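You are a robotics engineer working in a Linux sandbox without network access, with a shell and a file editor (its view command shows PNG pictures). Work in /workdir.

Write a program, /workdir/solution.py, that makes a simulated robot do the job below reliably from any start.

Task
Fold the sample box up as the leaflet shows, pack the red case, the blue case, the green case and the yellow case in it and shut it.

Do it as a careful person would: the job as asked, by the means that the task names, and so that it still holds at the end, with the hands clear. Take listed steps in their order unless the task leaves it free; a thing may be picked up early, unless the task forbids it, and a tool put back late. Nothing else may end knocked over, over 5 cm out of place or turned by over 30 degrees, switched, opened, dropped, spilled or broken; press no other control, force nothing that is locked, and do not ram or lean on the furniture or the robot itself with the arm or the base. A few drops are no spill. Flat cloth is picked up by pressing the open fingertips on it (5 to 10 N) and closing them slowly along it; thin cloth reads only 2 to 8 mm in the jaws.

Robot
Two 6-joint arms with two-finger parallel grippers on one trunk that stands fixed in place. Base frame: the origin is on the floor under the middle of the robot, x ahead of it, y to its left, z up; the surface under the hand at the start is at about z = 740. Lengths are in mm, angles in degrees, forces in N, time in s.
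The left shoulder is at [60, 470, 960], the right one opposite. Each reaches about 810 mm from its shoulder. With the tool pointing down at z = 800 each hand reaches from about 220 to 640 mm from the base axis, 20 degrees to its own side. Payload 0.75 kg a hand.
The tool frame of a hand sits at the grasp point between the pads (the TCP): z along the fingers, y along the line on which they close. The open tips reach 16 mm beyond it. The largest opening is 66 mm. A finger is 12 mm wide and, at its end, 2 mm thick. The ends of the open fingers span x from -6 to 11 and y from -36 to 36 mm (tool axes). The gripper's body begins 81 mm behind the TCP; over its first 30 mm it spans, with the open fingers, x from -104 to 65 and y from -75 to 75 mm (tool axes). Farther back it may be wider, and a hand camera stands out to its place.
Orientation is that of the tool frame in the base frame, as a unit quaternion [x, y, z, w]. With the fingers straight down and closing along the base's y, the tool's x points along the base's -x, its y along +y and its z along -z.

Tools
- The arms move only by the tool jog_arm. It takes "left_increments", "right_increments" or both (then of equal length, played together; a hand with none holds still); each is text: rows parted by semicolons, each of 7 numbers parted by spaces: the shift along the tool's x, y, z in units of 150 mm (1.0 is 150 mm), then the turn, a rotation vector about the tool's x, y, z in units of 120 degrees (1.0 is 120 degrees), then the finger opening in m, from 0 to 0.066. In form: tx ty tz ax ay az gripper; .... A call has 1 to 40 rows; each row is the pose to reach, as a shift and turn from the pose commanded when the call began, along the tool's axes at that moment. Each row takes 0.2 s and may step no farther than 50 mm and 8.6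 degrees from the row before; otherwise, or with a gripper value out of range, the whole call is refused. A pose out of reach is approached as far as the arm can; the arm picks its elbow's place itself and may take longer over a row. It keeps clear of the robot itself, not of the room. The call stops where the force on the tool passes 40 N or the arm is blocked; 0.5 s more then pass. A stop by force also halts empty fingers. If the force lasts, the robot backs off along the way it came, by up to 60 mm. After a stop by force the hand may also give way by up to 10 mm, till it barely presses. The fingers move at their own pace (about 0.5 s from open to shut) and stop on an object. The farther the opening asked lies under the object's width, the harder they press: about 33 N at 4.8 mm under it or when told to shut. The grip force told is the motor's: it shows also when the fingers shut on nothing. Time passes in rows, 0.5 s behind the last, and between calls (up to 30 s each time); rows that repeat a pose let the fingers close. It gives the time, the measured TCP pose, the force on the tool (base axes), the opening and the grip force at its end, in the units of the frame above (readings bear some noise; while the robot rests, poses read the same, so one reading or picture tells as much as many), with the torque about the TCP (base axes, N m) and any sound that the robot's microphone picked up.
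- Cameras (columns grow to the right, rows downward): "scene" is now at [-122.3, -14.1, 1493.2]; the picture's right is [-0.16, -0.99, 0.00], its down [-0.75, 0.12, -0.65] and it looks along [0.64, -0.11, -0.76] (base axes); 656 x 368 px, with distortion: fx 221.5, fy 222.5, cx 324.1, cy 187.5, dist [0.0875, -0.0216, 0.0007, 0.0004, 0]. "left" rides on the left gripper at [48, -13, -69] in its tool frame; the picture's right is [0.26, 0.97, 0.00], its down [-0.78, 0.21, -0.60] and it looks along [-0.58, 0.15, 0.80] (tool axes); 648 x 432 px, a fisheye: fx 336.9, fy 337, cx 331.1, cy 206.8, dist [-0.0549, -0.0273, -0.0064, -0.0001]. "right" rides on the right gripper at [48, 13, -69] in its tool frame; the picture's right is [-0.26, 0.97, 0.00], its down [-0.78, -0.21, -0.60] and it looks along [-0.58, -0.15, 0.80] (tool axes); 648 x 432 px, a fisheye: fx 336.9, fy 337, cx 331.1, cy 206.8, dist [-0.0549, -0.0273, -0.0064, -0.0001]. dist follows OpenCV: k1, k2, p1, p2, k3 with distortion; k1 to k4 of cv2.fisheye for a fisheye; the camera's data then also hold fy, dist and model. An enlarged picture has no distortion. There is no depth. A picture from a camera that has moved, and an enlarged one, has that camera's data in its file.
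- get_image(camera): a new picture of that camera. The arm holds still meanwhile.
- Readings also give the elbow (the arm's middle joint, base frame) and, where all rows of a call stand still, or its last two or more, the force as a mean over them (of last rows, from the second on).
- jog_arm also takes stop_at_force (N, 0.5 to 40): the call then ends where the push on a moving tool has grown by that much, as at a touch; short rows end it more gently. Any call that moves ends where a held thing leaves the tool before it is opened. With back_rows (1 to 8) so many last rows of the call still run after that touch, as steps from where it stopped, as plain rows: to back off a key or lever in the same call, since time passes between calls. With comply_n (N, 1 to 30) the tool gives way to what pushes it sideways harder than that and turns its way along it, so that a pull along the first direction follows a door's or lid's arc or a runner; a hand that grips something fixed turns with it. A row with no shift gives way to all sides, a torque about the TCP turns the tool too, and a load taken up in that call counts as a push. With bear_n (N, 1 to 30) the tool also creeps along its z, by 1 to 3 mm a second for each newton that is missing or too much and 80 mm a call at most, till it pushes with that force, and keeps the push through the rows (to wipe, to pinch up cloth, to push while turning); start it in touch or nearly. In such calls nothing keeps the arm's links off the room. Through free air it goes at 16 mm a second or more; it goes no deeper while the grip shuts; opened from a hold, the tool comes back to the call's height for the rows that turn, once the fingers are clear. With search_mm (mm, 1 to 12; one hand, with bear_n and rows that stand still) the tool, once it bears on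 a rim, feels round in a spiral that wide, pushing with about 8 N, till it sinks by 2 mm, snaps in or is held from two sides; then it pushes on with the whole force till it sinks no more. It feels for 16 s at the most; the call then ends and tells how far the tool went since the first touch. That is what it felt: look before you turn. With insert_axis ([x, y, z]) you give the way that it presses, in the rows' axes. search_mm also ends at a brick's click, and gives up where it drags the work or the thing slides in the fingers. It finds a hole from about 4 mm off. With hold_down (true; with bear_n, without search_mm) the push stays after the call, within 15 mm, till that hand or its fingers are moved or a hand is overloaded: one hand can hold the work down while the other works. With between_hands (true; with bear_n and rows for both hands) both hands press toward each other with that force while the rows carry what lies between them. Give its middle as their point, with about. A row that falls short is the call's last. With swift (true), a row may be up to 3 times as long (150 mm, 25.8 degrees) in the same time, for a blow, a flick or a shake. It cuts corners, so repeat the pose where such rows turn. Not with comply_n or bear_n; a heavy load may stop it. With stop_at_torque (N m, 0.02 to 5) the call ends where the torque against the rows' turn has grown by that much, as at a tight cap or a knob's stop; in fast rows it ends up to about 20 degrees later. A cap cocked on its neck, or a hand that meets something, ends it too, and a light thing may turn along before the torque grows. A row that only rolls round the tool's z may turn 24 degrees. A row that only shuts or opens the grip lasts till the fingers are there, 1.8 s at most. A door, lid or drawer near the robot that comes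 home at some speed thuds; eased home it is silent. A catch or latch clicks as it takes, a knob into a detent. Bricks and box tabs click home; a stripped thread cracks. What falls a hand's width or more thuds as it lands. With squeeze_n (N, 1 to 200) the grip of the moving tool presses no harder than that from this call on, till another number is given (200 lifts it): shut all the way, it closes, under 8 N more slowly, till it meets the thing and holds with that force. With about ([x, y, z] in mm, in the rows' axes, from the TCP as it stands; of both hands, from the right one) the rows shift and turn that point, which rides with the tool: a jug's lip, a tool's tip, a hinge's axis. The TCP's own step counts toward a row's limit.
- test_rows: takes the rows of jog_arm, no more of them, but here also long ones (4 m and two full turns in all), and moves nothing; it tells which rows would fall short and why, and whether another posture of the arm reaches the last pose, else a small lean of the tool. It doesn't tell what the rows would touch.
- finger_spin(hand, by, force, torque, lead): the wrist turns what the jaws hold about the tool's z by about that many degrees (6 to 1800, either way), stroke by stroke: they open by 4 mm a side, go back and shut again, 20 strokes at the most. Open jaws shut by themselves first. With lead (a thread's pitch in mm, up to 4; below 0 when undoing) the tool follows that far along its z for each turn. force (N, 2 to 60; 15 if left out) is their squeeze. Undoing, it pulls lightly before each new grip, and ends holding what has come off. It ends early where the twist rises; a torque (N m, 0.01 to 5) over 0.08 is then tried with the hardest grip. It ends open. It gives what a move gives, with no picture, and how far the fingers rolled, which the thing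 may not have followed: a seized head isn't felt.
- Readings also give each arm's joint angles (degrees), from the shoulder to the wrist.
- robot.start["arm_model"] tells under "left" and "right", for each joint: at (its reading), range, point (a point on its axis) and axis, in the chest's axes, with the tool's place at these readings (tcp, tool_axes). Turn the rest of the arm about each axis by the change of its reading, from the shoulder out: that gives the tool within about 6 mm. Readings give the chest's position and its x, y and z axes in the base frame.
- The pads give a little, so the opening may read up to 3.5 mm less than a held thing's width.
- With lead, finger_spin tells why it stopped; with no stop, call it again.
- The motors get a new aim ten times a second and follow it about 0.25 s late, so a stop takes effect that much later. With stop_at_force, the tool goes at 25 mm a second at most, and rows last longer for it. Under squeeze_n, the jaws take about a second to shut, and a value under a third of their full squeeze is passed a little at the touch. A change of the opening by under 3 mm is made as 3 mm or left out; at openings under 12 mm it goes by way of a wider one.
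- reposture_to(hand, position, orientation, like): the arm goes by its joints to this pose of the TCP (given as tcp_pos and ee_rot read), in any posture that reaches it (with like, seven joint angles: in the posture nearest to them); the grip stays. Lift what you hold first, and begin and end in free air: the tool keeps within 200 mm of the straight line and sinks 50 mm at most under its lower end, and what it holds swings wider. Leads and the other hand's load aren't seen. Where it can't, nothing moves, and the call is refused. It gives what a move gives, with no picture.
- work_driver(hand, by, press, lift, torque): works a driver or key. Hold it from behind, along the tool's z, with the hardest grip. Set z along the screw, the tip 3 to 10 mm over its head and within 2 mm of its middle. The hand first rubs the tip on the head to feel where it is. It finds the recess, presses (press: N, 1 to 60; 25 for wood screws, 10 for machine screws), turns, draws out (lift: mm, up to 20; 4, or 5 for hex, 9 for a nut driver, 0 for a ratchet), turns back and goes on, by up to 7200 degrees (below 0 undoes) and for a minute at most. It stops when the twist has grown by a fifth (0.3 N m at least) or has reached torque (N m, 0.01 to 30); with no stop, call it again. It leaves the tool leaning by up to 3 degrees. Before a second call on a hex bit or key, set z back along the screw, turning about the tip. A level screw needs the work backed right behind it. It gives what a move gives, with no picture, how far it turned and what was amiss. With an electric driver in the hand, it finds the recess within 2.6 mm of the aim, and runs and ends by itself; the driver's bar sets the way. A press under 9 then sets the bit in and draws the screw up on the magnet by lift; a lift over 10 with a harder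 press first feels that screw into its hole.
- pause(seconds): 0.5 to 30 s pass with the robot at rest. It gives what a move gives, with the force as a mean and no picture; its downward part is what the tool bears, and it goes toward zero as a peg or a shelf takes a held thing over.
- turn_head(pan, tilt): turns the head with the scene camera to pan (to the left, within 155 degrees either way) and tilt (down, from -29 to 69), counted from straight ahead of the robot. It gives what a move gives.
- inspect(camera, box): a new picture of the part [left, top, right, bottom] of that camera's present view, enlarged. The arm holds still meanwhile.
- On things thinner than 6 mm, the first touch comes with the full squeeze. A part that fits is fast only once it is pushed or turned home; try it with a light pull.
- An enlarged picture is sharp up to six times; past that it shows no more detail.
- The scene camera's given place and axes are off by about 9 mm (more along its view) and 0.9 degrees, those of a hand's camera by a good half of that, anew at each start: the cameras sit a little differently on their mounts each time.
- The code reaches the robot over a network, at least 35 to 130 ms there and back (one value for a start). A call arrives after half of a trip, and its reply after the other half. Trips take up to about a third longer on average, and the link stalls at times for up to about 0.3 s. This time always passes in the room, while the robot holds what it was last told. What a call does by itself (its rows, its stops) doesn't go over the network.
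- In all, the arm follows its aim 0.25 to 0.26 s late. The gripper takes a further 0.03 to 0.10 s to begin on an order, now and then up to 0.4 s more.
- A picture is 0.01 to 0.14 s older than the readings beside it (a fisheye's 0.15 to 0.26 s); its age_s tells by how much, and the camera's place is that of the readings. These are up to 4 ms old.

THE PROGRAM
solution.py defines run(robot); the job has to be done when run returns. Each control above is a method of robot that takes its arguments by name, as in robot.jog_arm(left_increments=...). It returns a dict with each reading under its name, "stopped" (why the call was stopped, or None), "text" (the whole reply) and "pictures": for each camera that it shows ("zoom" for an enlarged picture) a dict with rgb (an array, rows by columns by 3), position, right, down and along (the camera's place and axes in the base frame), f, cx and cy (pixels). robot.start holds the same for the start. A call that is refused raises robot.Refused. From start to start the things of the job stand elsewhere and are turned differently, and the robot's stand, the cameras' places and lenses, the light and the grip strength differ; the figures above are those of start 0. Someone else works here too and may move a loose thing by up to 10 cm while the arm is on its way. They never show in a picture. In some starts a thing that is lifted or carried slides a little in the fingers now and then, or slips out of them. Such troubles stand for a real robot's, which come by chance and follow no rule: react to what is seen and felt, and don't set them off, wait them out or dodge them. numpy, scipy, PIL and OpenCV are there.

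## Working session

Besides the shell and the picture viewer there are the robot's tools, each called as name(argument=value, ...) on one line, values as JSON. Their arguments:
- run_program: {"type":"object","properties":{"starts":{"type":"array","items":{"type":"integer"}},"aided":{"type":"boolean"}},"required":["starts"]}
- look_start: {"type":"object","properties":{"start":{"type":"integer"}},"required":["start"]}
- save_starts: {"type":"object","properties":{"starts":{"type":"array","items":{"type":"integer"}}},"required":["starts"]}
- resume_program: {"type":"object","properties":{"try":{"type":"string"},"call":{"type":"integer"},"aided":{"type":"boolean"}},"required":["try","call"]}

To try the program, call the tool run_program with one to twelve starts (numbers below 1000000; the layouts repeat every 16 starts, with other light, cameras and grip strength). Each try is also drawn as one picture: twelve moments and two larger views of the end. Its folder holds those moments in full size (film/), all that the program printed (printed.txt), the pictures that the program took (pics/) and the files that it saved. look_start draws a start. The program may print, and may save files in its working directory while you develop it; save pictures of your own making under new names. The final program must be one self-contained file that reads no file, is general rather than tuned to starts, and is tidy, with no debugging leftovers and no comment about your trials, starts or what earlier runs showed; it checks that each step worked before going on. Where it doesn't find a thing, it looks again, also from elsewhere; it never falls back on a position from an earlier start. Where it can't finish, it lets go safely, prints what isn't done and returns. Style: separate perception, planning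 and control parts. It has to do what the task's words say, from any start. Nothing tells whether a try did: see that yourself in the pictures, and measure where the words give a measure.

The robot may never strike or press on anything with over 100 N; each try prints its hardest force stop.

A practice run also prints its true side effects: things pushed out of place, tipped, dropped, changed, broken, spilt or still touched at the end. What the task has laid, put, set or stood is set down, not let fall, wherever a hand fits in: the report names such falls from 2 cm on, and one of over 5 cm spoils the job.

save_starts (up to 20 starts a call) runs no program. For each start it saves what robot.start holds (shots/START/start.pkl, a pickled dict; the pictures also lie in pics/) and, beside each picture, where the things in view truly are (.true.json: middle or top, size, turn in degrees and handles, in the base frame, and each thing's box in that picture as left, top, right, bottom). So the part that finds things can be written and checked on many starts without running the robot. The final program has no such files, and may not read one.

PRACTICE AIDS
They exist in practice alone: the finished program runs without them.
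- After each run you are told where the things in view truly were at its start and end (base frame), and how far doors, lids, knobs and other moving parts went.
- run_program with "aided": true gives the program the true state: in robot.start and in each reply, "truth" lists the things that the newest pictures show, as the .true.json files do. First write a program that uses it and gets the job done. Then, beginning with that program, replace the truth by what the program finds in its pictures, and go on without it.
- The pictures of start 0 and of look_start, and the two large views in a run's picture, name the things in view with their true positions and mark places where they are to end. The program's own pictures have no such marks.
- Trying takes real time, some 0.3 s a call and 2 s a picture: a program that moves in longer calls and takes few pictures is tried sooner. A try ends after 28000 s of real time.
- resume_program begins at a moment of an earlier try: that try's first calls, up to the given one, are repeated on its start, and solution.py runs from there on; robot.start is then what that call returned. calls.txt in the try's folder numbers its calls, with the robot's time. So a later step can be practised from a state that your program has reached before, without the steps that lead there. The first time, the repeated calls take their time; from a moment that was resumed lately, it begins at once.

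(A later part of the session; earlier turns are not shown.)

```bash
cd /workdir; sed -n 305,335p src/vision.py; cat src/control.py src/work.py
```

```text
    """The pixels at which the picture shows a grid of points at one height."""
    X, Y = np.meshgrid(xs, ys, indexing="ij")
    return project(picture, apply(inverse(camera), np.stack([X, Y, np.full_like(X, z)], -1))).astype("f4")


def find_blank(picture, camera, solids):
    """The place and turn of the flat blank in a picture of the table, and how well it matches (0 to 1)."""
    cell, half = 4.0, 85
    xs, ys = np.arange(-240, 1100, cell), np.arange(-760, 760, cell)
    pixels = table_view(picture, camera, xs, ys, TABLE_Z + CARD)
    rgb = cv2.remap(picture["rgb"], pixels, None, cv2.INTER_LINEAR).astype("f4")
    seen = cv2.remap(clear_view(picture, camera, solids, 2), pixels, None, cv2.INTER_NEAREST) > 0
    r, g, b = rgb[..., 0], rgb[..., 1], rgb[..., 2]
    card = (r > 55) & (r - b > 0.24 * r) & (g > 0.62 * r) & (g < 0.92 * r) & (b > 0.3 * r)
    evidence = (np.where(card, 1, -1) * seen).astype("f4")
    best = (-np.inf,)
    for yaw in np.arange(-180, 180, 3.0):
        shape = np.zeros((2 * half + 1,) * 2, np.uint8)
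        for _, _, _, outline in PANELS.values():
            corners = outline @ rz(yaw)[:2, :2].T / cell + half
            cv2.fillPoly(shape, [np.round(corners[:, ::-1] * 16).astype(np.int32)], 1, shift=4)
        template = 2 * shape.astype("f4") - cv2.dilate(shape, np.ones((9, 9), np.uint8))
        scores = cv2.matchTemplate(evidence, template, cv2.TM_CCORR)
        i, j = np.unravel_index(scores.argmax(), scores.shape)
        if scores[i, j] > best[0]:
            best = (scores[i, j], xs[i + half], ys[j + half], yaw, scores[i, j] / np.abs(template).sum())
    return vec(*best[1:4]), best[4]


CARD_COLOUR = vec(200, 166, 120)
COLOURED_DEPTH = 7.0        # a case's coloured lid reaches this far down
from track import *

# ======================================================================================
# Control
# ======================================================================================

HAND_DOWN = np.diag([-1.0, 1.0, -1.0])
PRESSED_IN = 0.6                # how much lower a fingertip reads when it presses hard


class Stopped(Failed):
    """The robot ended a move by itself."""


def tip_at(point, R, part=(0, 0, 0)):
    """The tool's pose with the middle of the tips (or a part beside it, in tool axes) at a point."""
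    return pose(point, R) @ pose(-TIP - vec(*part))


def raised(T, mm):
    return pose((0, 0, mm)) @ T


def raised_to(T, height):
    return raised(T, max(0.0, height - apply(T, TIP)[2]))


class Hand:
    """One arm: what it was told, what it reads, and how its joints trail their command."""

    def __init__(self, name, start, estimate):
        self.name, self.estimate = name, estimate
        self.command = self.goal = None
        self.synced = False                 # whether the command is known exactly
        self.grip = WIDE_OPEN
        self.trim = np.zeros((2, 6))        # learnt lag of each joint, turning down and up
        self.sense = np.zeros(6)            # which way each joint last turned
        self.force = np.zeros(3)
        self.touches = 0
        self.take(start)

    def take(self, reply):
        self.read = tool_reading(reply, self.name)
        self.width = reply[self.name + "_grip_width"]
        self.felt = vec(*reply[self.name + "_contact_force"])

    @property
    def tool(self):
        return self.estimate.tool(self.name, self.read)

    @property
    def tip(self):
        return apply(self.tool, TIP)

    def commands(self, steps):
        """The poses to command so that the tool goes through these (pose, force) steps, in spite of
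        its sag and of the dead band of its joints."""
        q_now = joints_for(self.name, self.read if self.force @ self.force < 1 else self.read_goal)
        commands, self.turned = [], np.zeros(6, bool)
        for tool, force in steps:
            q = self.estimate.joints(self.name, tool)
            frames = joint_frames(self.name, q)
            sag, band = sag_and_friction(frames)
            push = JOINT_GIVE * joint_torques(frames, apply(tool, TIP), force)
            bearing_down = (np.abs(push) > 0.3) & (force @ force > 50)
            moves = np.abs(q - q_now) > np.where(bearing_down, 0.6, 0.05)
            self.sense = np.where(moves, np.sign(q - q_now), np.where(bearing_down, np.sign(push), self.sense))
            self.turned |= moves
            q_now = np.where(moves, q, q_now)
            lag = self.sense * band * np.where(bearing_down, 0.5, 1) + np.where(self.sense > 0, self.trim[1], self.trim[0])
            commands.append(tool_at(self.name, q - sag + lag + push))
        self.read_goal = tool_at(self.name, q)
        return commands

    def slacken(self):
        """After a stop the arm is told to stay where it is."""
        q = joints_for(self.name, self.read)
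        self.command = tool_at(self.name, q - sag_and_friction(joint_frames(self.name, q))[0])
        self.goal, self.force, self.synced = self.tool, np.zeros(3), False

    def feel_table(self):
        """While the tip presses on flat card: learn by how much its height is off."""
        miss = self.tip[2] - apply(self.goal, TIP)[2] + PRESSED_IN
        if abs(miss) < (2.5 if self.touches else 7):
            self.touches += 1
            self.estimate.lift[self.name] -= miss * max(1 / self.touches, 0.4)

    def learn(self):
        """After a free move: take part of what each joint fell short into its lag."""
        short = self.estimate.joints(self.name, self.goal) - joints_for(self.name, self.read)
        for j in np.flatnonzero(self.turned & (np.abs(short) < 1.5)):
            row = int(self.sense[j] > 0)
            gain = 0.6 if short[j] * self.sense[j] > 0 else 0.3
            self.trim[row, j] = np.clip(self.trim[row, j] + gain * short[j], -0.6, 0.6)


class Way:
    """A waypoint: the tool's pose, the opening (None: as before), the force to push with at the tip, the pace
    in mm a row, the rows to rest there, and whether the opening is asked for at once instead of bit by bit."""

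    def __init__(self, tool, grip=None, force=(0, 0, 0), pace=20.0, rest=0, snap=False):
        self.tool, self.grip, self.force, self.pace, self.rest, self.snap = tool, grip, vec(*force), pace, rest, snap

    def seen_from(self, T):
        return Way(T @ self.tool, self.grip, T[:3, :3] @ self.force, self.pace, self.rest, self.snap)


class Motion:
    """Moves one or both hands through waypoints given as true poses."""

    def __init__(self, robot, estimate):
        self.robot = robot
        self.hands = {name: Hand(name, robot.start, estimate) for name in SIDE}
        self.clicks = 0

    def take(self, reply):
        for hand in self.hands.values():
            hand.take(reply)
        self.reply = reply
        self.clicks += (reply.get("heard") or "").count("click")
        return reply

    def pause(self, seconds):
        self.take(self.robot.pause(seconds=seconds))

    def command(self, name, tool):
        """Command a pose outright."""
        self.take(self.robot.reposture_to(hand=name, position=tool[:3, 3].tolist(),
                                          orientation=Rotation.from_matrix(tool[:3, :3]).as_quat().tolist()))
        self.hands[name].command, self.hands[name].synced = tool, True

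    def reposture(self, name, tool):
        self.command(name, tool)
        self.hands[name].goal, self.hands[name].force = self.hands[name].tool, np.zeros(3)

    def steps(self, paths):
        """Cut waypoints, played together, into rows of (pose, force, opening) for each hand."""
        last = {n: Way(self.hands[n].goal, self.hands[n].grip, self.hands[n].force) for n in paths}
        rows = {n: [] for n in paths}
        for ways in zip(*paths.values()):
            count = 1
            for name, way in zip(paths, ways):
                mm, degrees = gap_between(last[name].tool, way.tool)
                count = max(count, int(np.ceil(max(mm / way.pace, degrees / min(6.0, way.pace * 0.6)))))
            rest = max(way.rest for way in ways)
            for name, way in zip(paths, ways):
                a = last[name]
                grip = a.grip if way.grip is None else way.grip
                for k in range(1, count + rest + 1):
                    f = min(k / count, 1.0)
                    tool = blend(a.tool @ pose(TIP), way.tool @ pose(TIP), f) @ pose(-TIP)
                    rows[name].append((tool, a.force + f * (way.force - a.force), a.grip + max(f, way.snap) * (grip - a.grip)))
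                last[name] = Way(way.tool, grip, way.force)
        return rows

    def run(self, paths, free=False, carrying=False, **options):
        """paths: for each hand that moves, its waypoints. free: nothing is touched at their end."""
        rows = self.steps(paths)
        poses, grips = {}, {}
        for name, steps in rows.items():
            hand = self.hands[name]
            poses[name] = hand.commands([step[:2] for step in steps])
            grips[name] = [step[2] for step in steps]
            hand.goal, hand.force = steps[-1][:2]
        self.play(poses, grips, options, carrying)
        if free:
            for name in paths:
                self.hands[name].learn()

    def play(self, poses, grips, options, carrying=False):
        """Send commanded poses, with rows put in where a step would be too long. Card that slips from
        between the fingers ends a call and slackens both arms; the rest is then sent again."""
        todo = [{name: (poses[name][k], grips[name][k]) for name in poses} for k in range(len(next(iter(poses.values()))))]
        while todo:
            rows, last = [], {name: self.hands[name].command for name in poses}
            for step in todo:
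                gaps = np.array([gap_between(last[name], step[name][0]) for name in poses])
                count = int(np.ceil(max((gaps / (45.0, 8.0)).max(), 1e-6)))
                rows += [{name: (blend(last[name], step[name][0], i / count), step[name][1]) for name in poses}
                         for i in range(1, count + 1)]
                last = {name: step[name][0] for name in poses}
            batch, texts = rows[:40], {}
            for name in poses:
                hand = self.hands[name]
                numbers = [np.r_[nudge_of(inverse(hand.command) @ row[name][0]) / ([150] * 3 + [120] * 3),
                                 np.clip(row[name][1], 0, WIDE_OPEN) / 1000] for row in batch]
                texts[name + "_increments"] = ";".join(" ".join("%.6f" % v for v in row) for row in numbers)
                hand.command, hand.grip = batch[-1][name]
            stopped = self.take(self.robot.jog_arm(**texts, **options))["stopped"]
            if "out of reach" in self.reply["text"]:
                stopped = "a pose was out of reach"
                print([l for l in self.reply["text"].split("\n") if "out of reach" in l])
            todo = rows[40:]
            if stopped:
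                if carrying or "left the tool" not in stopped:
                    for hand in self.hands.values():
                        hand.slacken()
                    raise Stopped(stopped)
                print("   (", stopped, ")")
                done = re.search(r"row (\d+)", stopped)
                done = int(done.group(1)) if done else len(batch)
                for name in sorted(SIDE, key=lambda n: n in poses):
                    self.command(name, rows[done - 1][name][0] if name in poses else self.hands[name].command)
                todo = rows[done:]

    def move(self, name, *ways, free=False, **options):
        self.run({name: list(ways)}, free, **options)

    def settle(self, name, tolerance=1.0, tries=4, **options):
        """Close in on the goal in free air."""
        hand = self.hands[name]
        for _ in range(tries):
            if np.linalg.norm(hand.tip - apply(hand.goal, TIP)) < tolerance:
                break
            self.move(name, Way(hand.goal), free=True, **options)
from control import *


def pointing(direction, chisel):
    """The tool's axes with the fingers along direction and its x as near to chisel as may be."""
    z = unit(direction)
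    x = unit(vec(*chisel) - z * (z @ vec(*chisel)))
    return np.stack([x, np.cross(z, x), z], 1)


def leaning(azimuth, lean, roll=0.0):
    """The tool's axes with the fingers down, leant by lean so that they point toward azimuth; at roll 0
    the camera is on the side that they point away from."""
    return rz(azimuth) @ ry(-lean) @ rz(roll) @ HAND_DOWN


def bearing(hand, point):
    return heading(vec(*point) - shoulder(hand))


def park_pose(hand):
    return pose((300, 430 * SIDE[hand], 990), leaning(-97 * SIDE[hand], 0))
```

```bash
cd /workdir; cat src/skills.py
```

```text
from plan import *

# ======================================================================================
# Skills
# ======================================================================================


class Cell:
    """The robot, and what its cameras tell."""

    def __init__(self, robot):
        self.robot = robot
        self.estimate = Estimate(robot.start)
        self.motion = Motion(robot, self.estimate)
        self.hands = self.motion.hands
        self.gains = {}
        self.room = Room(None, {})

    def solids(self):
        return [s for h in self.hands.values() for s in arm_solids(h.name, h.tool, h.width)]

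    def picture(self, camera):
        return self.robot.get_image(camera=camera)["pictures"][camera]

    def zoom(self, points, margin=6, name="scene"):
        """An enlarged picture that holds these points of the base frame."""
        whole = self.overview if name == "scene" else self.estimate.hand_view(name, self.hands[name].read)
        pixels = project(whole, apply(inverse(self.estimate.camera(name, whole)), points))
        size = vec(*whole["rgb"].shape[1::-1])
        low = np.clip(pixels.min(0) - margin, 0, size - 60)
        high = np.clip(pixels.max(0) + margin, low + 60, size)
        return self.robot.inspect(camera=name, box=[int(v) for v in (*low, *high)])["pictures"]["zoom"]

    def parked(self):
        return [name for name, hand in self.hands.items() if gap_between(hand.goal, park_pose(name))[0] < 1]

    def corners(self, names=PANELS):
        poses = panel_poses(self.estimate.angles)
        return np.vstack([apply(self.estimate.box @ poses[n], np.c_[PANELS[n][3], np.zeros(len(PANELS[n][3]))])
                          for n in names])

    def find_box(self):
        est = self.estimate
        self.robot.turn_head(pan=0, tilt=55)
        self.overview = self.picture("scene")
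        place, match = find_blank(self.overview, est.camera("scene", self.overview), self.solids())
        est.reset(est.BOX, place, (30, 30, 5))
        zoom = self.zoom(self.corners(), 10)
        fits = []
        middle = vec(0, (FLAP_END_V + INNER_END_V) / 2, 0)
        state = est.x.copy(), est.cov.copy()
        for guess in (place, vec(*apply(on_table(*place), 2 * middle)[:2], wrap(place[2] + 180))):
            est.x, est.cov = state[0].copy(), state[1].copy()
            est.reset(est.BOX, guess, (30, 30, 5))
            fits.append((est.see_box("scene", zoom, self.solids(), (20, 14, 10, 6, 4, 3, 3)), est.x, est.cov))
        print("blank", place, match, [int(f[0][0]) for f in fits])
        _, est.x, est.cov = max(fits, key=lambda f: f[0][0])
        self.gains["scene"] = colour_gains(zoom, est.camera("scene", zoom), est.box)
        self.first_yaw = est.x[est.BOX][2]

    def look_at_table(self):
        """Find the cases, and the first time also whatever else stands on the table."""
        picture = self.zoom(block((190, 800), (-560, 560), (TABLE_Z,)))
        camera = self.estimate.camera("scene", picture)
        clear = clear_view(picture, camera, self.solids(), 2)
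        found = {colour: find_case(picture, camera, self.gains["scene"], colour, clear) for colour in CASE_SPOTS}
        self.room.cases = {colour: case for colour, case in found.items() if case is not None}
        if self.room.distances is None:
            known = [self.corners([name]) for name in PANELS]
            known += [apply(case, block((-24, 24), (-24, 24), (0, 20))) for case in self.room.cases.values()]
            self.room.distances = find_obstacles(picture, camera, clear, known)

    def see_case(self, colour, hand):
        picture = self.picture(hand)
        camera = self.estimate.camera(hand, picture)
        return find_case(picture, camera, self.gains[hand], colour, clear_view(picture, camera, self.solids(), 2),
                         self.room.cases[colour][:2, 3])


class Hands(Cell):
    """Moves of the hands that every step is made of."""

    def note(self, *a):
        pass

    def room_at(self, hand, tool, opening, gap=12, cases=()):
        """By how many mm a hand at this pose is farther from the box, the cases and the room than it has to be."""
        points = hand_points(hand, tool, opening)
        return min(box_clearance(apply(inverse(self.estimate.box), points), self.estimate.angles) - gap,
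                   self.room.clearance(np.eye(4)[None], Shadow(points - TABLE_Z * UP, lambda p: p[:, :2]))[0] - 4,
                   *(case_clearance(points, case) - 5 for case in cases))

    def travel(self, hand, tool, grip=None, height=110, **options):
        other = next(h for h in self.hands.values() if h.name != hand)
        others = arm_points(other.name, other.tool, other.width)
        opening = max(self.hands[hand].width, grip or 0)

        def room_at(T):
            return min(self.room_at(hand, T, opening), arms_apart(others, arm_points(hand, T, opening)) - 28)
        poses = find_route(hand, self.hands[hand].goal, tool, height, room_at)
        self.motion.move(hand, Way(poses[0], pace=25), *[Way(T, grip, pace=46) for T in poses[1:-1]],
                         Way(poses[-1], grip, pace=25), free=True, **options)

    def park(self, *hands):
        for hand in hands or sorted(SIDE, key=lambda h: -self.hands[h].tip[2]):
            if gap_between(self.hands[hand].goal, park_pose(hand))[0] > 1:
                self.travel(hand, park_pose(hand))

    def retreat(self):
        """Let go and get both hands clear, wherever they were stopped."""
        for hand in self.hands.values():
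            self.motion.reposture(hand.name, raised(hand.read, 8))
        for hand in self.hands.values():
            if hand.tip[2] < TABLE_Z + 110:
                opening = min(hand.width + 12, WIDE_OPEN)
                self.motion.move(hand.name, Way(hand.goal, opening, rest=3), Way(hand.goal @ pose((0, 0, -45)), pace=8))
        self.park()

    def calibrate(self, hand):
        """Look at the flat blank from several sides, to learn where the hand and its camera truly are."""
        est, s = self.estimate, SIDE[hand]
        views = [((0, 20 + 40 * s, 45), 20, 0), ((0, 30 * s, 110), 10, 60), ((0, 60 + 60 * s, 120), 15, -60),
                 ((-20, 60 + 130 * s, 90), -10, 0), ((20, 60 * s, 100), 30, 0)]
        for k, (at, lean, roll) in enumerate(views):
            p = apply(est.box, at)
            p[0] = np.clip(p[0], 300, 440)
            poses = [tip_at(p, leaning(bearing(hand, p), lean + more, roll)) for more in (0, 10, 20, 30)]
            T = next((T for T in poses if joint_margin(hand, T) > 3 and self.room_at(hand, T, WIDE_OPEN) > 0), None)
            if T is None:
                print("skip view", k)
                continue
            self.travel(hand, T, WIDE_OPEN, height=90)
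            picture = self.picture(hand)
            if hand not in self.gains:
                m = est.see_fingers(hand, picture, self.hands[hand].width)
                print("fingers", len(m), np.median(np.abs(m)))
                self.gains[hand] = colour_gains(picture, est.camera(hand, picture), est.box)
                continue
            r = est.see_box(hand, picture, self.solids(), (40, 30, 20, 12, 8, 5, 3, 3) if k < 3 else (16, 10, 6, 3, 3))
            print(hand, k, int(r[0]), r[1], est.x[est.PLAY], est.x[est.BOX])
        self.park(hand)

    def survey(self):
        for hand in SIDE:
            self.motion.reposture(hand, park_pose(hand))
        self.find_box()
        self.look_at_table()
        for hand in SIDE:
            self.calibrate(hand)
        self.room.distances = None
        self.look_at_table()

    def approach(self, stroke):
        way = stroke.first.seen_from(self.estimate.box)
        self.travel(stroke.hand, way.tool, way.grip)

    def aim(self, stroke):
        """Look once more where the box is, and set the hand exactly at the stroke's start."""
        self.observe(hand=stroke.hand)
        self.motion.move(stroke.hand, stroke.first.seen_from(self.estimate.box), free=True)
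        self.motion.settle(stroke.hand)

    def do(self, stroke, *runs, part=slice(None), **options):
        for run in runs:
            self.motion.move(stroke.hand, *[way.seen_from(self.estimate.box) for way in stroke.runs[run][part]], **options)
            self.note(stroke, run)


class Handling(Hands):
    """Moving the cases and the box."""

    def packed(self):
        """The poses in the box frame of the cases that lie well within it."""
        poses = {colour: inverse(self.estimate.box) @ case for colour, case in self.room.cases.items()}
        half = CASE_WIDTH / 2
        corners = block((-half, half), (-half, half), (0,))
        return {colour: pose(CARD * UP) @ T for colour, T in poses.items()
                if not distance_to_block(apply(T, corners)[:, :2], vec(-74, -57), vec(74, 62)).any()}

    def carry(self, colour, targets):
        """Take a case to the first of the targets that a hand can take it to. False if there is none."""
        case = self.room.cases[colour]
        others = [T for name, T in self.room.cases.items() if name != colour]
        move = find_case_move(case, targets, lambda hand, T, opening: self.room_at(hand, T, opening, 4, others))
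        if move is None:
            return False
        name, pick, put = move
        hand, back = self.hands[name], pose((0, 0, -60))
        self.travel(name, pick @ back, 62)
        seen = self.see_case(colour, name)
        if seen is not None and np.linalg.norm(seen[:2, 3] - case[:2, 3]) < 20:
            turned = wrap(heading(seen[:, 0]) - heading(case[:, 0]), 90)
            pick = on_table(*seen[:2, 3], heading(case[:, 0]) + turned) @ inverse(case) @ pick
            self.motion.move(name, Way(pick @ pose((0, 0, -28))), free=True)
            self.motion.settle(name)
            self.motion.move(name, Way(pick, pace=8))
            self.motion.move(name, Way(pick, 0, rest=6), squeeze_n=200)
            print("   grip", colour, name, hand.width, hand.tip - apply(pick, TIP))
            if abs(hand.width - CASE_WIDTH + 1) < 4:
                self.travel(name, raised(put, 62), height=70, carrying=True)
                self.motion.move(name, Way(raised(put, 24), pace=12), free=True, carrying=True)
                self.motion.settle(name, carrying=True)
                self.motion.move(name, Way(put, force=(0, 0, -3), pace=5, rest=1), carrying=True)
                print("   put", hand.width, hand.tip - apply(put, TIP), hand.felt)
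            self.motion.move(name, Way(hand.goal, min(hand.width + 12, WIDE_OPEN), rest=4), Way(raised(hand.goal, 25), pace=8))
        self.park()
        self.observe()
        return True

    def set_aside(self, colour, taken=np.zeros((0, 2))):
        """Put a case down within easy reach, out of the way of the box and of the taken points."""
        taken = np.vstack([taken, self.corners()[:, :2]])
        if not self.carry(colour, spare_places(colour, self.estimate.box, taken, self.room)):
            raise Failed(f"no hand reaches the {colour} case")

    def slide_box(self, target):
        """Press on the card and slide it."""
        est = self.estimate
        ends = np.array([est.box, target])
        choices = (task.choice(ends, self.room, 2) for task in slide_tasks(est.angles, self.packed().values()))
        strokes = [stroke for stroke in next(filter(None, choices), ()) if stroke]
        if not strokes:
            raise Failed("no hand can slide the box")
        for stroke in strokes:
            self.approach(stroke)
            self.aim(stroke)
            self.do(stroke, "press")
        start, presses = est.box, {stroke.hand: stroke.runs["press"][0] for stroke in strokes}
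        held = {name: apply(inverse(start), self.hands[name].tip) for name in presses}
        leads = {name: np.zeros(3) for name in presses}
        for _ in range(4):
            short = {name: (apply(target, held[name]) - self.hands[name].tip) * (1, 1, 0) for name in presses}
            if max(np.linalg.norm(v) for v in short.values()) < 3:
                break
            for name, v in short.items():
                leads[name] += v if leads[name].any() else 4 * unit(v)
            self.motion.run({name: [Way(pose(leads[name]) @ target @ way.tool, force=way.force, pace=12)]
                             for name, way in presses.items()})
        tips = [self.hands[name].tip for name in presses]
        marks = list(held.values())
        yaw = heading(tips[1] - tips[0]) - heading(marks[1] - marks[0]) if len(tips) > 1 else heading(start[:, 0])
        est.x[est.BOX] = (*(tips[0] - rz(yaw) @ marks[0])[:2], wrap(yaw))
        print("   slid to", est.x[est.BOX], "for", target[:2, 3], heading(target[:, 0]), len(tips), "hands")
        self.motion.run({name: [Way(est.box @ way.tool, force=(0, 0, -4)), Way(raised(est.box @ way.tool, 15), pace=5)]
                         for name, way in presses.items()})
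        self.park()
        self.observe()

    def arrange(self, task, *later):
        """The worker and the holder for a task. If need be, cases are put out of the way, and the box is
        moved to where the hands reach it, for the later tasks too."""
        for _ in range(12):
            box, angles, room = self.estimate.box, self.estimate.angles, self.room.without(self.packed())
            chosen = task.choice(box[None], room, 4)
            if chosen:
                taken = room.placed(box[None], chosen[0].shadow.low)[0]
                blockers = room.near(taken, 12)
            else:
                target = find_place(task, later, box, angles, room, self.first_yaw)
                way = np.vstack([slide_between(box, [target], f) for f in np.linspace(0.2, 1, 9)])
                rims = room.placed(way, blank_shadow(angles).low)
                taken = np.vstack(rims)
                blockers = room.near(taken, 8) + room.near(rims[-1], 20)
            if blockers:
                self.set_aside(blockers[0], taken)
            elif chosen:
                return chosen
            else:
                self.slide_box(target)
        raise Failed("the box would not go to where the hands reach it")


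class Job(Handling):
    """The steps of the leaflet. Each is tried until the pictures show it done."""

    def until(self, what, done, step, tries, hinges=()):
        for _ in range(tries):
            if done():
                return
            try:
                step()
                self.park()
            except Stopped as stop:
                print("   STOP", stop)
                self.retreat()
            self.observe(*hinges)
        if not done():
            raise Failed(what)

    def angle(self, hinge):
        return self.estimate.angles[hinge]

    def crack(self, hinge, *later):
        """Start a flap that lies flat."""
        stroke, _ = self.arrange(crack_task(hinge), *later)
        self.approach(stroke)
        self.aim(stroke)
        self.do(stroke, "press", squeeze_n=200)
        self.hands[stroke.hand].feel_table()
        self.do(stroke, "tilt", squeeze_n=7.5)
        self.do(stroke, "leave")

    def hold(self, holder):
        self.approach(holder)
        self.aim(holder)
        if "pinch" in holder.runs:
            self.do(holder, "reach")
            self.do(holder, "pinch", squeeze_n=15)
        self.do(holder, "press")
        if apply(holder.runs["press"][-1].tool, TIP)[2] < 10 and "pinch" not in holder.runs:
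            self.hands[holder.hand].feel_table()

    def release(self, worker, holder):
        self.do(worker, "leave")
        self.park(worker.hand)
        self.do(holder, "leave")

    def fold(self, task, *later):
        """Fold a part beyond its place and keep it there a while, so that the crease sets."""
        worker, holder = self.arrange(task, *later)
        self.hold(holder)
        self.approach(worker)
        self.aim(worker)
        self.do(worker, *(run for run in ("fold", "press") if run in worker.runs))
        self.motion.pause(6)
        self.release(worker, holder)

    def fold_flap(self, hinge, *later):
        def step():
            if self.angle(hinge) < 11:
                self.crack(hinge, sweep_task(hinge, self.estimate.angles), *later)
            else:
                self.fold(sweep_task(hinge, self.estimate.angles), *later)
        self.until(f"the {hinge} is not up", lambda: self.angle(hinge) > FLAPS[hinge].enough, step, 10, [hinge])

    def fold_ear(self, ear, *later):
        self.until(f"the {ear} is not in", lambda: self.angle(ear) > (70 if "front" in ear else 86),
                   lambda: self.fold(ear_task(ear, self.estimate.angles), *later), 4, [ear])

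    def stand_front(self):
        sprung = [round(self.angle(hinge)) for hinge in ("front", "top", "inner")]
        worker, holder = self.arrange(roll_task(*sprung) if sprung[0] > 20 else roll_task())
        self.hold(holder)
        self.approach(worker)
        self.aim(worker)
        self.do(worker, "stand", squeeze_n=200)
        return worker, holder

    def crease_top(self):
        worker, holder = self.stand_front()
        self.do(worker, "crease")
        self.motion.pause(3)
        self.do(worker, "back")
        self.park(worker.hand)
        self.do(holder, "leave")

    def roll_front(self):
        worker, holder = self.stand_front()
        self.motion.clicks, self.pressed = 0, False
        self.do(worker, "roll", "swing")
        self.lock_tabs(worker)
        self.release(worker, holder)

    def lock_tabs(self, stroke):
        self.do(stroke, "pinch", squeeze_n=200)
        self.do(stroke, "click", squeeze_n=10)

    def pinch_front(self):
        stroke, _ = self.arrange(Task(pinch_strokes()))
        self.approach(stroke)
        self.aim(stroke)
        self.do(stroke, "reach")
        self.lock_tabs(stroke)
        self.do(stroke, "leave")
        self.pressed = False

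    def press_ridge(self):
        stroke, _ = self.arrange(Task(ridge_strokes()))
        self.approach(stroke)
        self.aim(stroke)
        self.do(stroke, "press", "leave")
        self.seated, self.pressed = self.motion.clicks > 0, True

    def fold_front(self):
        def rolled():
            return self.angle("front") > 80 and self.angle("top") + self.angle("inner") > 165

        def step():
            if rolled():
                self.pinch_front() if self.pressed else self.press_ridge()
            elif self.angle("front") + self.angle("top") + self.angle("inner") < 8:
                self.crack("top", roll_task())
            elif self.angle("top") + self.angle("inner") < 48:
                self.crease_top()
            else:
                self.roll_front()
        self.seated = self.pressed = False
        self.until("the front wall is not locked", lambda: rolled() and self.seated, step, 10, ["front", "top", "inner"])

    def pack(self, colour, *later):
        def step():
            if colour not in self.room.cases:
                raise Failed(f"the {colour} case is not to be seen")
            side = "left" if (inverse(self.estimate.box) @ self.room.cases[colour])[1, 3] > 0 else "right"
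            self.arrange(Task(put_strokes(colour, side)), *later)
            if not self.carry(colour, [self.estimate.box @ packed_pose(colour)]):
                self.set_aside(colour)
        self.until(f"the {colour} case is not packed", lambda: colour in self.packed(), step, 7)

    def raise_back(self):
        """Lift the lid by its flap so that a finger gets under it, and stand the back wall up with it."""
        angles = self.estimate.angles
        clear = keeps_off([{**angles, "back": back} for back in (60, 96)], self.packed().values())
        holders = list(hold_strokes([(0, -30), (0, -10)]))
        scoop = Task(back_strokes(max(angles["back"], 4)), holders, clear)
        if angles["back"] < 3.5:
            worker, holder = self.arrange(Task(lift_strokes(angles["flap"], 40), holders, clear), scoop, lid_task())
            self.hold(holder)
            self.approach(worker)
            self.aim(worker)
            self.do(worker, "pinch", "lift", squeeze_n=200)
        else:
            worker, holder = self.arrange(scoop, lid_task())
            self.hold(holder)
            self.approach(worker)
            self.aim(worker)
            self.do(worker, "fold")
            self.motion.pause(5)
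        self.release(worker, holder)

    def lower_lid(self, hand):
        """Bring the lid to where the edge of its flap is just above the front wall."""
        for _ in range(5):
            self.observe("back", "lid")
            short = 71 - (self.angle("back") + self.angle("lid") - 90)
            print("   lid short", short)
            if abs(short) < 1.3:
                return
            self.motion.move(hand.name, Way(raised(hand.goal, -np.clip(1.3 * short, -6, 6)), force=hand.force, pace=2))

    def close_lid(self):
        worker, holder = self.arrange(lid_task())
        lid, pusher = self.hands[worker.hand], self.hands[holder.hand]
        self.hold(holder)
        self.approach(worker)
        self.aim(worker)
        self.do(worker, "fold")
        self.do(holder, "off")
        self.do(worker, "low")
        self.lower_lid(lid)
        self.do(holder, "brace")
        height = lid.tip[2]
        for k in range(8):
            self.motion.move(lid.name, Way(raised(lid.goal, -4), force=(0, 0, -3), pace=2))
            self.note(worker, "tuck")
            if height - lid.tip[2] > 12:
                break
            if k >= 3:
                self.motion.move(pusher.name, Way(raised(pusher.goal, 5), force=pusher.force, pace=2))
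        self.do(holder, "leave")
        self.do(worker, "press")
        self.motion.pause(3)
        self.do(worker, "leave")

    def shut_lid(self):
        def shut():
            return self.angle("back") > 82 and self.angle("back") + self.angle("lid") > 176
        self.until("the lid is not shut", shut, lambda: self.raise_back() if self.angle("back") < 25 else self.close_lid(),
                   7, ["back", "lid", "flap"])

    def steps(self):
        sides = [crack_task("side-"), crack_task("side+")]
        front = [crack_task("top"), roll_task()]
        lid = [crack_task("wing-"), crack_task("wing+"), crack_task("flap"), lid_task()]
        return ([("side+", lambda: self.fold_flap("side+", sides[0], *front)),
                 ("side-", lambda: self.fold_flap("side-", *front))]
                + [(ear, lambda ear=ear: self.fold_ear(ear, *front)) for ear in ("back ear+", "back ear-", "front ear+", "front ear-")]
                + [("front", self.fold_front)]
                + [(colour, lambda colour=colour: self.pack(colour, *lid)) for colour in CASE_SPOTS]
                + [(hinge, lambda k=k, hinge=hinge: self.fold_flap(hinge, *lid[k + 1:])) for k, hinge in enumerate(("wing-", "wing+", "flap"))]
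                + [("lid", self.shut_lid)])
```

```bash
cd /workdir; sed -n 1,330p src/plan.py
```

```text
from work import *

# ======================================================================================
# Planning: strokes of a hand in the box frame, and where the box has to lie for them
# ======================================================================================


def edge_points(solid, step=16.0):
    """Points along the edges of a solid made by block()."""
    points = []
    for i in range(8):
        for j in (i | 1, i | 2, i | 4):
            if j != i:
                count = int(np.linalg.norm(solid[j] - solid[i]) / step) + 2
                points.append(np.linspace(solid[i], solid[j], count))
    return np.unique(np.vstack(points).round(3), axis=0)


FOREARM_RADIUS = 45.0
BODY_POINTS = {h: np.vstack([edge_points(s) for s in hand_body_solids(h)]) for h in SIDE}


def finger_points(opening, sides=(1, -1), step=1.0):
    """Points along the long edges of the fingers."""
    z = np.arange(16, -81, -step)
    table = np.array([(at, *x, *y) for at, x, y in FINGER_SECTIONS])[::-1]
    x0, x1, y0, y1 = (np.interp(z, table[:, 0], table[:, k]) for k in range(1, 5))
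    return np.vstack([np.c_[x, s * (opening / 2 + y), z] for s in sides for x in (x0, x1) for y in (y0, y1)])


def hand_points(hand, T, opening):
    return apply(T, np.vstack([BODY_POINTS[hand], finger_points(opening, step=12.0)]))


def arm_points(hand, T, opening):
    """The hand and, as points on its axis, the forearm."""
    frames = joint_frames(hand, joints_for(hand, T))
    return hand_points(hand, T, opening), np.linspace(frames[2][:3, 3], frames[4][:3, 3], 14)


def arms_apart(one, other):
    """Least distance between two arms, as given by arm_points."""
    return min(cKDTree(a).query(b, distance_upper_bound=200)[0].min() - FOREARM_RADIUS * (i + j)
               for i, a in enumerate(one) for j, b in enumerate(other))


def box_clearance(points, angles):
    """Least distance of points (box frame) from the panels that don't lie on the table."""
    least = np.inf
    for name, T in panel_poses(angles).items():
        outline = PANELS[name][3]
        if apply(T, np.c_[outline, np.zeros(len(outline))])[:, 2].max() > 6:
            distances = distance_to_block(apply(inverse(T), points), np.r_[outline.min(0), 0], np.r_[outline.max(0), CARD])
            least = min(least, distances.min())
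    return least


def case_clearance(points, case):
    half = CASE_WIDTH / 2
    return distance_to_block(apply(inverse(case), points), vec(-half, -half, 0), vec(half, half, CASE_HEIGHT)).min(initial=np.inf)


def outline_of(points, step=12.0):
    """Points round the convex hull of points as seen from above."""
    if not len(points):
        return np.zeros((0, 2))
    hull = cv2.convexHull(points[:, :2].astype("f4"))[:, 0].astype(float)
    return np.vstack([np.linspace(a, b, int(np.linalg.norm(b - a) / step) + 1, endpoint=False)
                      for a, b in zip(hull, np.roll(hull, -1, 0))])


class Shadow:
    """What a set of points (z from the table) covers from above, in the layers that obstacles take up."""

    def __init__(self, points, thin=outline_of):
        z = points[:, 2]
        self.low = 6 * np.unique(np.rint(points[z < CASE_HEIGHT + 9, :2] / 6), axis=0)
        self.plate = thin(points[(z > 22) & (z < PLATE_Z + 12 - TABLE_Z)])
        self.foot, self.high = thin(points[z < 60]), thin(points[(z >= 60) & (z < 240)])


class Room:
    """The fixed things on the table, and the cases that lie on it."""

    def __init__(self, distances, cases):
        self.distances, self.cases = distances, cases

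    def without(self, colours):
        return Room(self.distances, {colour: case for colour, case in self.cases.items() if colour not in colours})

    @staticmethod
    def placed(frames, xy):
        return np.einsum("nij,mj->nmi", frames[:, :2, :2], xy) + frames[:, None, :2, 3]

    def free(self, xy):
        cells = np.rint((xy - (MAP_X[0], MAP_Y[0])) / MAP_CELL).astype(int)
        cells = np.clip(cells, 0, np.array(self.distances.shape) - 1)
        return self.distances[cells[..., 0], cells[..., 1]]

    def clearance(self, frames, shadow):
        """For each frame that the shadow may be given in: its distance from the fixed things.
        The leaflet leans away from the box, which leaves more room higher up."""
        return np.min([(self.placed(frames, shadow.plate)[..., 0] - PLATE_X - 6).min(1, initial=999),
                       self.free(self.placed(frames, shadow.foot)).min(1, initial=999) - 4,
                       self.free(self.placed(frames, shadow.high)).min(1, initial=999) + 10], 0)

    def from_case(self, colour, xy):
        case, half = self.cases[colour], vec(CASE_WIDTH, CASE_WIDTH) / 2
        return distance_to_block((xy - case[:2, 3]) @ case[:2, :2], -half, half).min(-1, initial=999)

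    def near(self, xy, gap):
        """The cases that lie within the gap of these points."""
        return [colour for colour in self.cases if self.from_case(colour, xy) < gap]

    def in_the_way(self, frames, shadow, gap):
        """For each frame and each case: whether the shadow comes within the gap of it."""
        low = self.placed(frames, shadow.low)
        return np.array([self.from_case(colour, low) < gap for colour in self.cases], bool).reshape(-1, len(frames)).T


def crease_frame(hinge, along, angles=None):
    """In the box frame: origin on the crease, x across it to the flap lying flat, z to the inner face."""
    parent, at, axis, _ = PANELS[hinge]
    return panel_poses(angles or {})[parent] @ pose(at + np.abs(axis) * along,
                                                     np.stack([np.cross(UP, axis), -axis, UP], 1))


def crease_torque(hinge, angle):
    """N mm that it takes to fold a crease to this angle."""
    _, _, axis, outline = PANELS[hinge]
    return 1.1 * np.ptp(outline @ axis[:2]) * min(angle / 10, 1)


def jaws(point, finger, tilt, opening, flip, lean=0.0):
    """The tool in a crease frame, closing across the crease, with a fingertip (1: the outer one, -1: the
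    inner one) at point (x, z). Tilt raises the outer one; lean turns the hand about the line between them."""
    across = vec(cos(tilt), 0, sin(tilt))
    z = ry(-tilt) @ vec(0, sin(lean), -cos(lean))
    middle = vec(point[0], 0, point[1]) + ry(-tilt) @ vec(-finger * opening / 2, 0, TIP_HALF_WIDTH * abs(sin(lean)))
    return tip_at(middle, np.stack([np.cross(flip * across, z), flip * across, z], 1))


class Stroke:
    """What one hand does, as named runs of waypoints in the box frame; the first waypoint is in free air."""

    def __init__(self, hand, frame=np.eye(4), cost=0.0, **runs):
        self.hand, self.cost, self.frame = hand, cost, frame
        self.runs = {name: [way.seen_from(frame) for way in ways] for name, ways in runs.items()}
        ways = [way for run in self.runs.values() for way in run]
        self.first = ways[0]
        self.keys, opening = [(raised_to(ways[0].tool, 110), ways[0].grip)], None
        for way in ways:
            opening = opening if way.grip is None else way.grip
            mm, degrees = gap_between(self.keys[-1][0], way.tool)
            if mm > 25 or degrees > 12 or way is ways[-1] or way.force @ way.force > 50 and mm > 4:
                self.keys.append((way.tool, opening))

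    def points(self):
        return np.vstack([hand_points(self.hand, T, opening) for T, opening in self.keys])

    def tree(self):
        return cKDTree(self.points)

    def shadow(self):
        return Shadow(self.points)

    def margin(self, boxes, room):
        """For each pose of the box: by how many mm, roughly, it may lie off before this stroke fails."""
        margin = np.min([3 * joint_margin(self.hand, boxes @ T) - 9 for T, _ in self.keys], 0)
        reached = np.flatnonzero(margin > 0)
        if len(reached):
            margin[reached] = np.minimum(margin[reached], room.clearance(boxes[reached], self.shadow))
        return margin


def hands_apart(worker, holder):
    held = hand_points(holder.hand, holder.runs["press"][-1].tool, 0)
    return worker.tree.query(held, distance_upper_bound=60)[0].min()


def variants(alongs, leans=(0,)):
    return itertools.product(SIDE, alongs, leans, (1, -1))


def crack_strokes(hinge, width, alongs, tilt=36):
    """Close the fingers lightly till one meets the edge of a flat flap, pin the card beside the flap with
    the other, and tilt the hand about that one."""
    light, hard = (0, 0, -10), (0, 0, -31)
    for hand, along, lean, flip in variants(alongs):
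        def at(t, opening, from_edge):
            return jaws((width - from_edge, CARD / 2), -1, t, opening, flip, lean)
        yield Stroke(hand, crease_frame(hinge, along),
                     hover=[Way(raised(at(-3, 65, 60), 9), 65)],
                     press=[Way(at(-3, 65, 60), force=light, pace=4, rest=1), Way(at(-3, 58, 60), 53, light, pace=2, rest=3),
                            Way(at(-3, 53, 55), force=hard, pace=2, rest=2)],
                     tilt=[Way(at(-3, 53, 55), 33, hard, rest=3), Way(at(8, 53, 55), force=hard, pace=3),
                           Way(at(tilt, 49, 55), 27, hard, pace=6)],
                     leave=[Way(at(tilt - 10, 62, 55), 66, (0, 0, -4), pace=8), Way(raised(at(0, 64, 58), 14), pace=12)])


def lift_path(width, start, angle):
    """Where the tip of an upright finger is when its face, set beside the edge of a flap at the start
    angle, has pushed it to this angle."""
    grip = np.clip(width * sin(start) - CARD / 2, 4.0, 14.0)
    if angle <= 90:
        x, z = width * cos(angle) + CARD / 2 * sin(angle), width * sin(angle) - CARD / 2 * cos(angle)
        return vec(x - 0.088 * grip, z - grip)
    return (ry(-angle) @ (width - 12, 0, -CARD / 2))[::2]


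def sweep_strokes(hinge, width, alongs, start, end, press):
    """Fold a flap that stands a little off the table over, with the inner face of one finger."""
    for hand, along, lean, flip in variants(alongs, (0, 15, -15)):
        def at(angle, shift=(0, 0)):
            return jaws(lift_path(width, start, angle) + shift, 1, -3 if angle < 40 else 0, 66, flip, lean)

        def push(angle):
            return ry(-angle) @ (0, 0, crease_torque(hinge, angle) / (width - 12)) - (2 * (angle < 60), 0, 0)
        fold = [Way(at(a), force=push(a), pace=5) for a in np.linspace(start, end, 12)]
        yield Stroke(hand, crease_frame(hinge, along), cost=abs(lean),
                     hover=[Way(at(start, (8, 9)), 66)],
                     fold=[Way(at(start, (8, 1)), pace=5)] + fold,
                     press=[Way(at(end), force=ry(-end) @ (0, 0, press), pace=3, rest=3)],
                     leave=[Way(at(110), pace=8), Way(at(90, (14, 0)), pace=8), Way(at(90, (14, 25)))])


def ear_strokes(ear, end=139, start=0, height=8):
    """Take an ear of a standing side loosely between the fingertips and turn it in."""
    s = 1 if "+" in ear else -1
    radius = 47 if "front" in ear else 42
    frame = crease_frame(ear, s * (SIDE_U + height), {"side" + ear[-1]: 90}) @ pose((0, 0, -0.5))
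    upward = frame[2, :3]
    for hand, lean, flip in itertools.product(SIDE, (0, 12, -12), (1, -1)):
        def at(angle, opening, back=0.0, up=0.0):
            z, y = ry(-angle) @ (-upward * cos(lean) + (sin(lean), 0, 0)), ry(-angle) @ (0, 0, flip)
            tip = ry(-angle) @ (radius, 0, opening / 2 - CARD / 2 - back) + up * upward
            return tip_at(tip, np.stack([np.cross(y, z), y, z], 1))
        fold = [Way(at(a, 6), force=ry(-a) @ (0, 0, crease_torque(ear, a) / radius), pace=10)
                for a in np.linspace(start, end, 11)[1:]]
        yield Stroke(hand, frame, cost=abs(lean),
                     hover=[Way(at(start, 40, 22, 54 - height), 40)],
                     fold=[Way(at(start, 40, 20), pace=10), Way(at(start, 6, 1.6), 6, pace=5)] + fold,
                     leave=[Way(at(a, 6), pace=10) for a in np.linspace(end, 0.6 * end, 5)[1:]]
                     + [Way(at(0.6 * end, 16, 6), 16), Way(at(0.6 * end, 16, 6, 63 - height), pace=12)])


def on_inner_wall(front, top, inner, radius):
    """In the front wall's crease frame: (x, z) of a point on the back of the inner wall at these angles."""
    def way(angle):
        return vec(cos(angle), sin(angle))
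    return (WALL_H * way(front) + (TOP_V - INNER_V) * way(front + top) + CARD / 2 * way(front + top + inner - 90)
            + radius * way(front + top + inner))


def locking_runs(flip, lean):
    """Pinch the front wall and the inner wall at their foot, ease the grip, and drag the inner wall down so
    that its tabs find their slots."""
    def at(z, grip, down=0.0, **how):
        return Way(jaws((-4.2, z), 0, 0, 0, flip, lean), grip, (0, 0, -down), **how)
    return dict(pinch=[at(16, 0, pace=1.5, rest=3, snap=True)],
                click=[at(16, 0, 6, pace=1, rest=5), at(14, 0, 14, pace=1, rest=2), at(12, 0, 22, pace=1, rest=2)],
                leave=[at(11, 0, 2, rest=1), at(11, 14, rest=2), at(11, 28, rest=2), at(62, 28, pace=12)])


def pinch_strokes():
    for hand, along, lean, flip in variants((0,), (0, 15, -15)):
        runs = locking_runs(flip, lean)
        yield Stroke(hand, crease_frame("front", along), cost=abs(lean), hover=runs["leave"][-1:],
                     reach=[Way(runs["pinch"][0].tool, 28, pace=10)], **runs)


def roll_strokes(front, top, inner):
    """Stand the front wall up, from the table or from where it has sprung back to. Then either crease its top,
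    by a push close to it, or roll the inner wall over with the inner finger while the outer one backs the
    front wall."""
    for hand, along, lean, flip in variants((0,), (0, 15, -15)):
        def shut(point, push=0.0):
            return Way(jaws(point, -1, -50, 0, flip, lean), 0, (-push, 0, 0), 6)

        def behind(angles, radius, force=0.0, least=0.0, off=0.0, pace=4, rest=0):
            wall, total = angles[0], sum(angles)
            slope = np.interp(total, (160, 180, 202, 225, 243), (50, 37, 20, 6, 0))
            point = on_inner_wall(*angles, radius) + off * vec(sin(total), -cos(total))
            opening = np.clip((CARD / 2 + 2 + off - point @ (sin(wall), -cos(wall))) / sin(wall + slope), least, 64)
            push = np.minimum(ry(-total) @ (0, 0, force), (-min(force, 2), 0, 0))
            return Way(jaws(point, -1, -slope, opening, flip, lean), opening, push, pace, rest)
        least = 48 * (top + inner < 100)
        if front < 20:
            end = on_inner_wall(0, 1, 14, INNER_H)
            hover = shut((end[0] + 8, 11))
            stand = [shut((end[0] + 8, 1.5))] + [
                shut(on_inner_wall(*angles, INNER_H) - grip * vec(sin(26), cos(26)), 1.5) for angles, grip in
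                (((0, 1, 14), end[1] - 1), ((6, 5, 22), 13), ((14, 10, 28), 15), ((30, 10, 30), 16))]
            stand += [behind((a, 16, 16), r, 3, w, pace=6) for a, r, w in ((45, 28, 12), (60, 25, 24), (75, 22, 36), (90, 20, 36))]
        else:
            hover = behind((front, top, inner), 26, 0, least, 13)
            stand = [behind((a, top, inner), 26, 3, least, pace=6) for a in np.linspace(front, 90, 5)]
        bend = max(inner, 8) + 8
        yield Stroke(hand, crease_frame("front", along), cost=abs(lean), hover=[hover], stand=stand,
                     crease=[behind((90, a, bend), r, force, w, pace=3, rest=1) for a, r, force, w in
                             ((30, 20, 8, 36), (45, 19, 8, 36), (60, 16, 9, 34), (74, 13, 11, 0), (88, 11, 13, 0), (100, 11, 16, 0))
                             if a > top],
                     back=[behind((a, t, bend - 8), r, 0, 36, off, 8) for a, t, r, off in ((90, 70, 13, 0), (70, 57, 20, 3), (50, 57, 26, 13))],
                     roll=[behind((90, t, i), r, force, w, pace=3) for t, i, r, force, w in
                           ((78, 10, 27, 5, 48), (92, 14, 28, 7, 42), (97, 28, 30, 10, 0), (97, 42, 32, 7, 0), (97, 56, 35, 6, 0))
                           if t + i > top + inner + 8],
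                     swing=[Way(jaws((x, 12 + 0.12 * (x + 23.5)), -1, slope, 3.5 - x, flip, lean), 3.5 - x - squeeze, pace=1.5)
                            for x, slope, squeeze in ((-23.5, 4, 0), (-18, 7, 6), (-13, 7, 6))],
                     **locking_runs(flip, lean))


def ridge_strokes():
    """Press the top of the rolled wall down, with the edges of both fingertips across it."""
    for hand, along, lean, flip in variants((0, -30, 30), (0, 10, -10)):
        R = rx(lean) @ rz(90 * flip) @ HAND_DOWN
        T = tip_at((along, -WALL_V + 4.5, WALL_H + CARD), R)
        yield Stroke(hand, cost=abs(lean) + abs(along) / 3, hover=[Way(raised(T, 14), 20)],
                     press=[Way(T, force=(0, 0, -force), pace=4, rest=3) for force in (10, 22, 31)],
                     leave=[Way(T, pace=4), Way(raised(T, 25))])


def lift_strokes(flap, angle=30):
    """Pinch the standing lid flap and raise the lid by it, so that the back wall stays off the table."""
    for hand, along, lean, flip in variants((0, -45, 45), (0, 15, -15)):
        def at(back, opening, up=0.0):
            frame = crease_frame("flap", along, {"back": back})
            point = (ry(-flap) @ (20 + up, 0, -opening / 2))[::2]
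```

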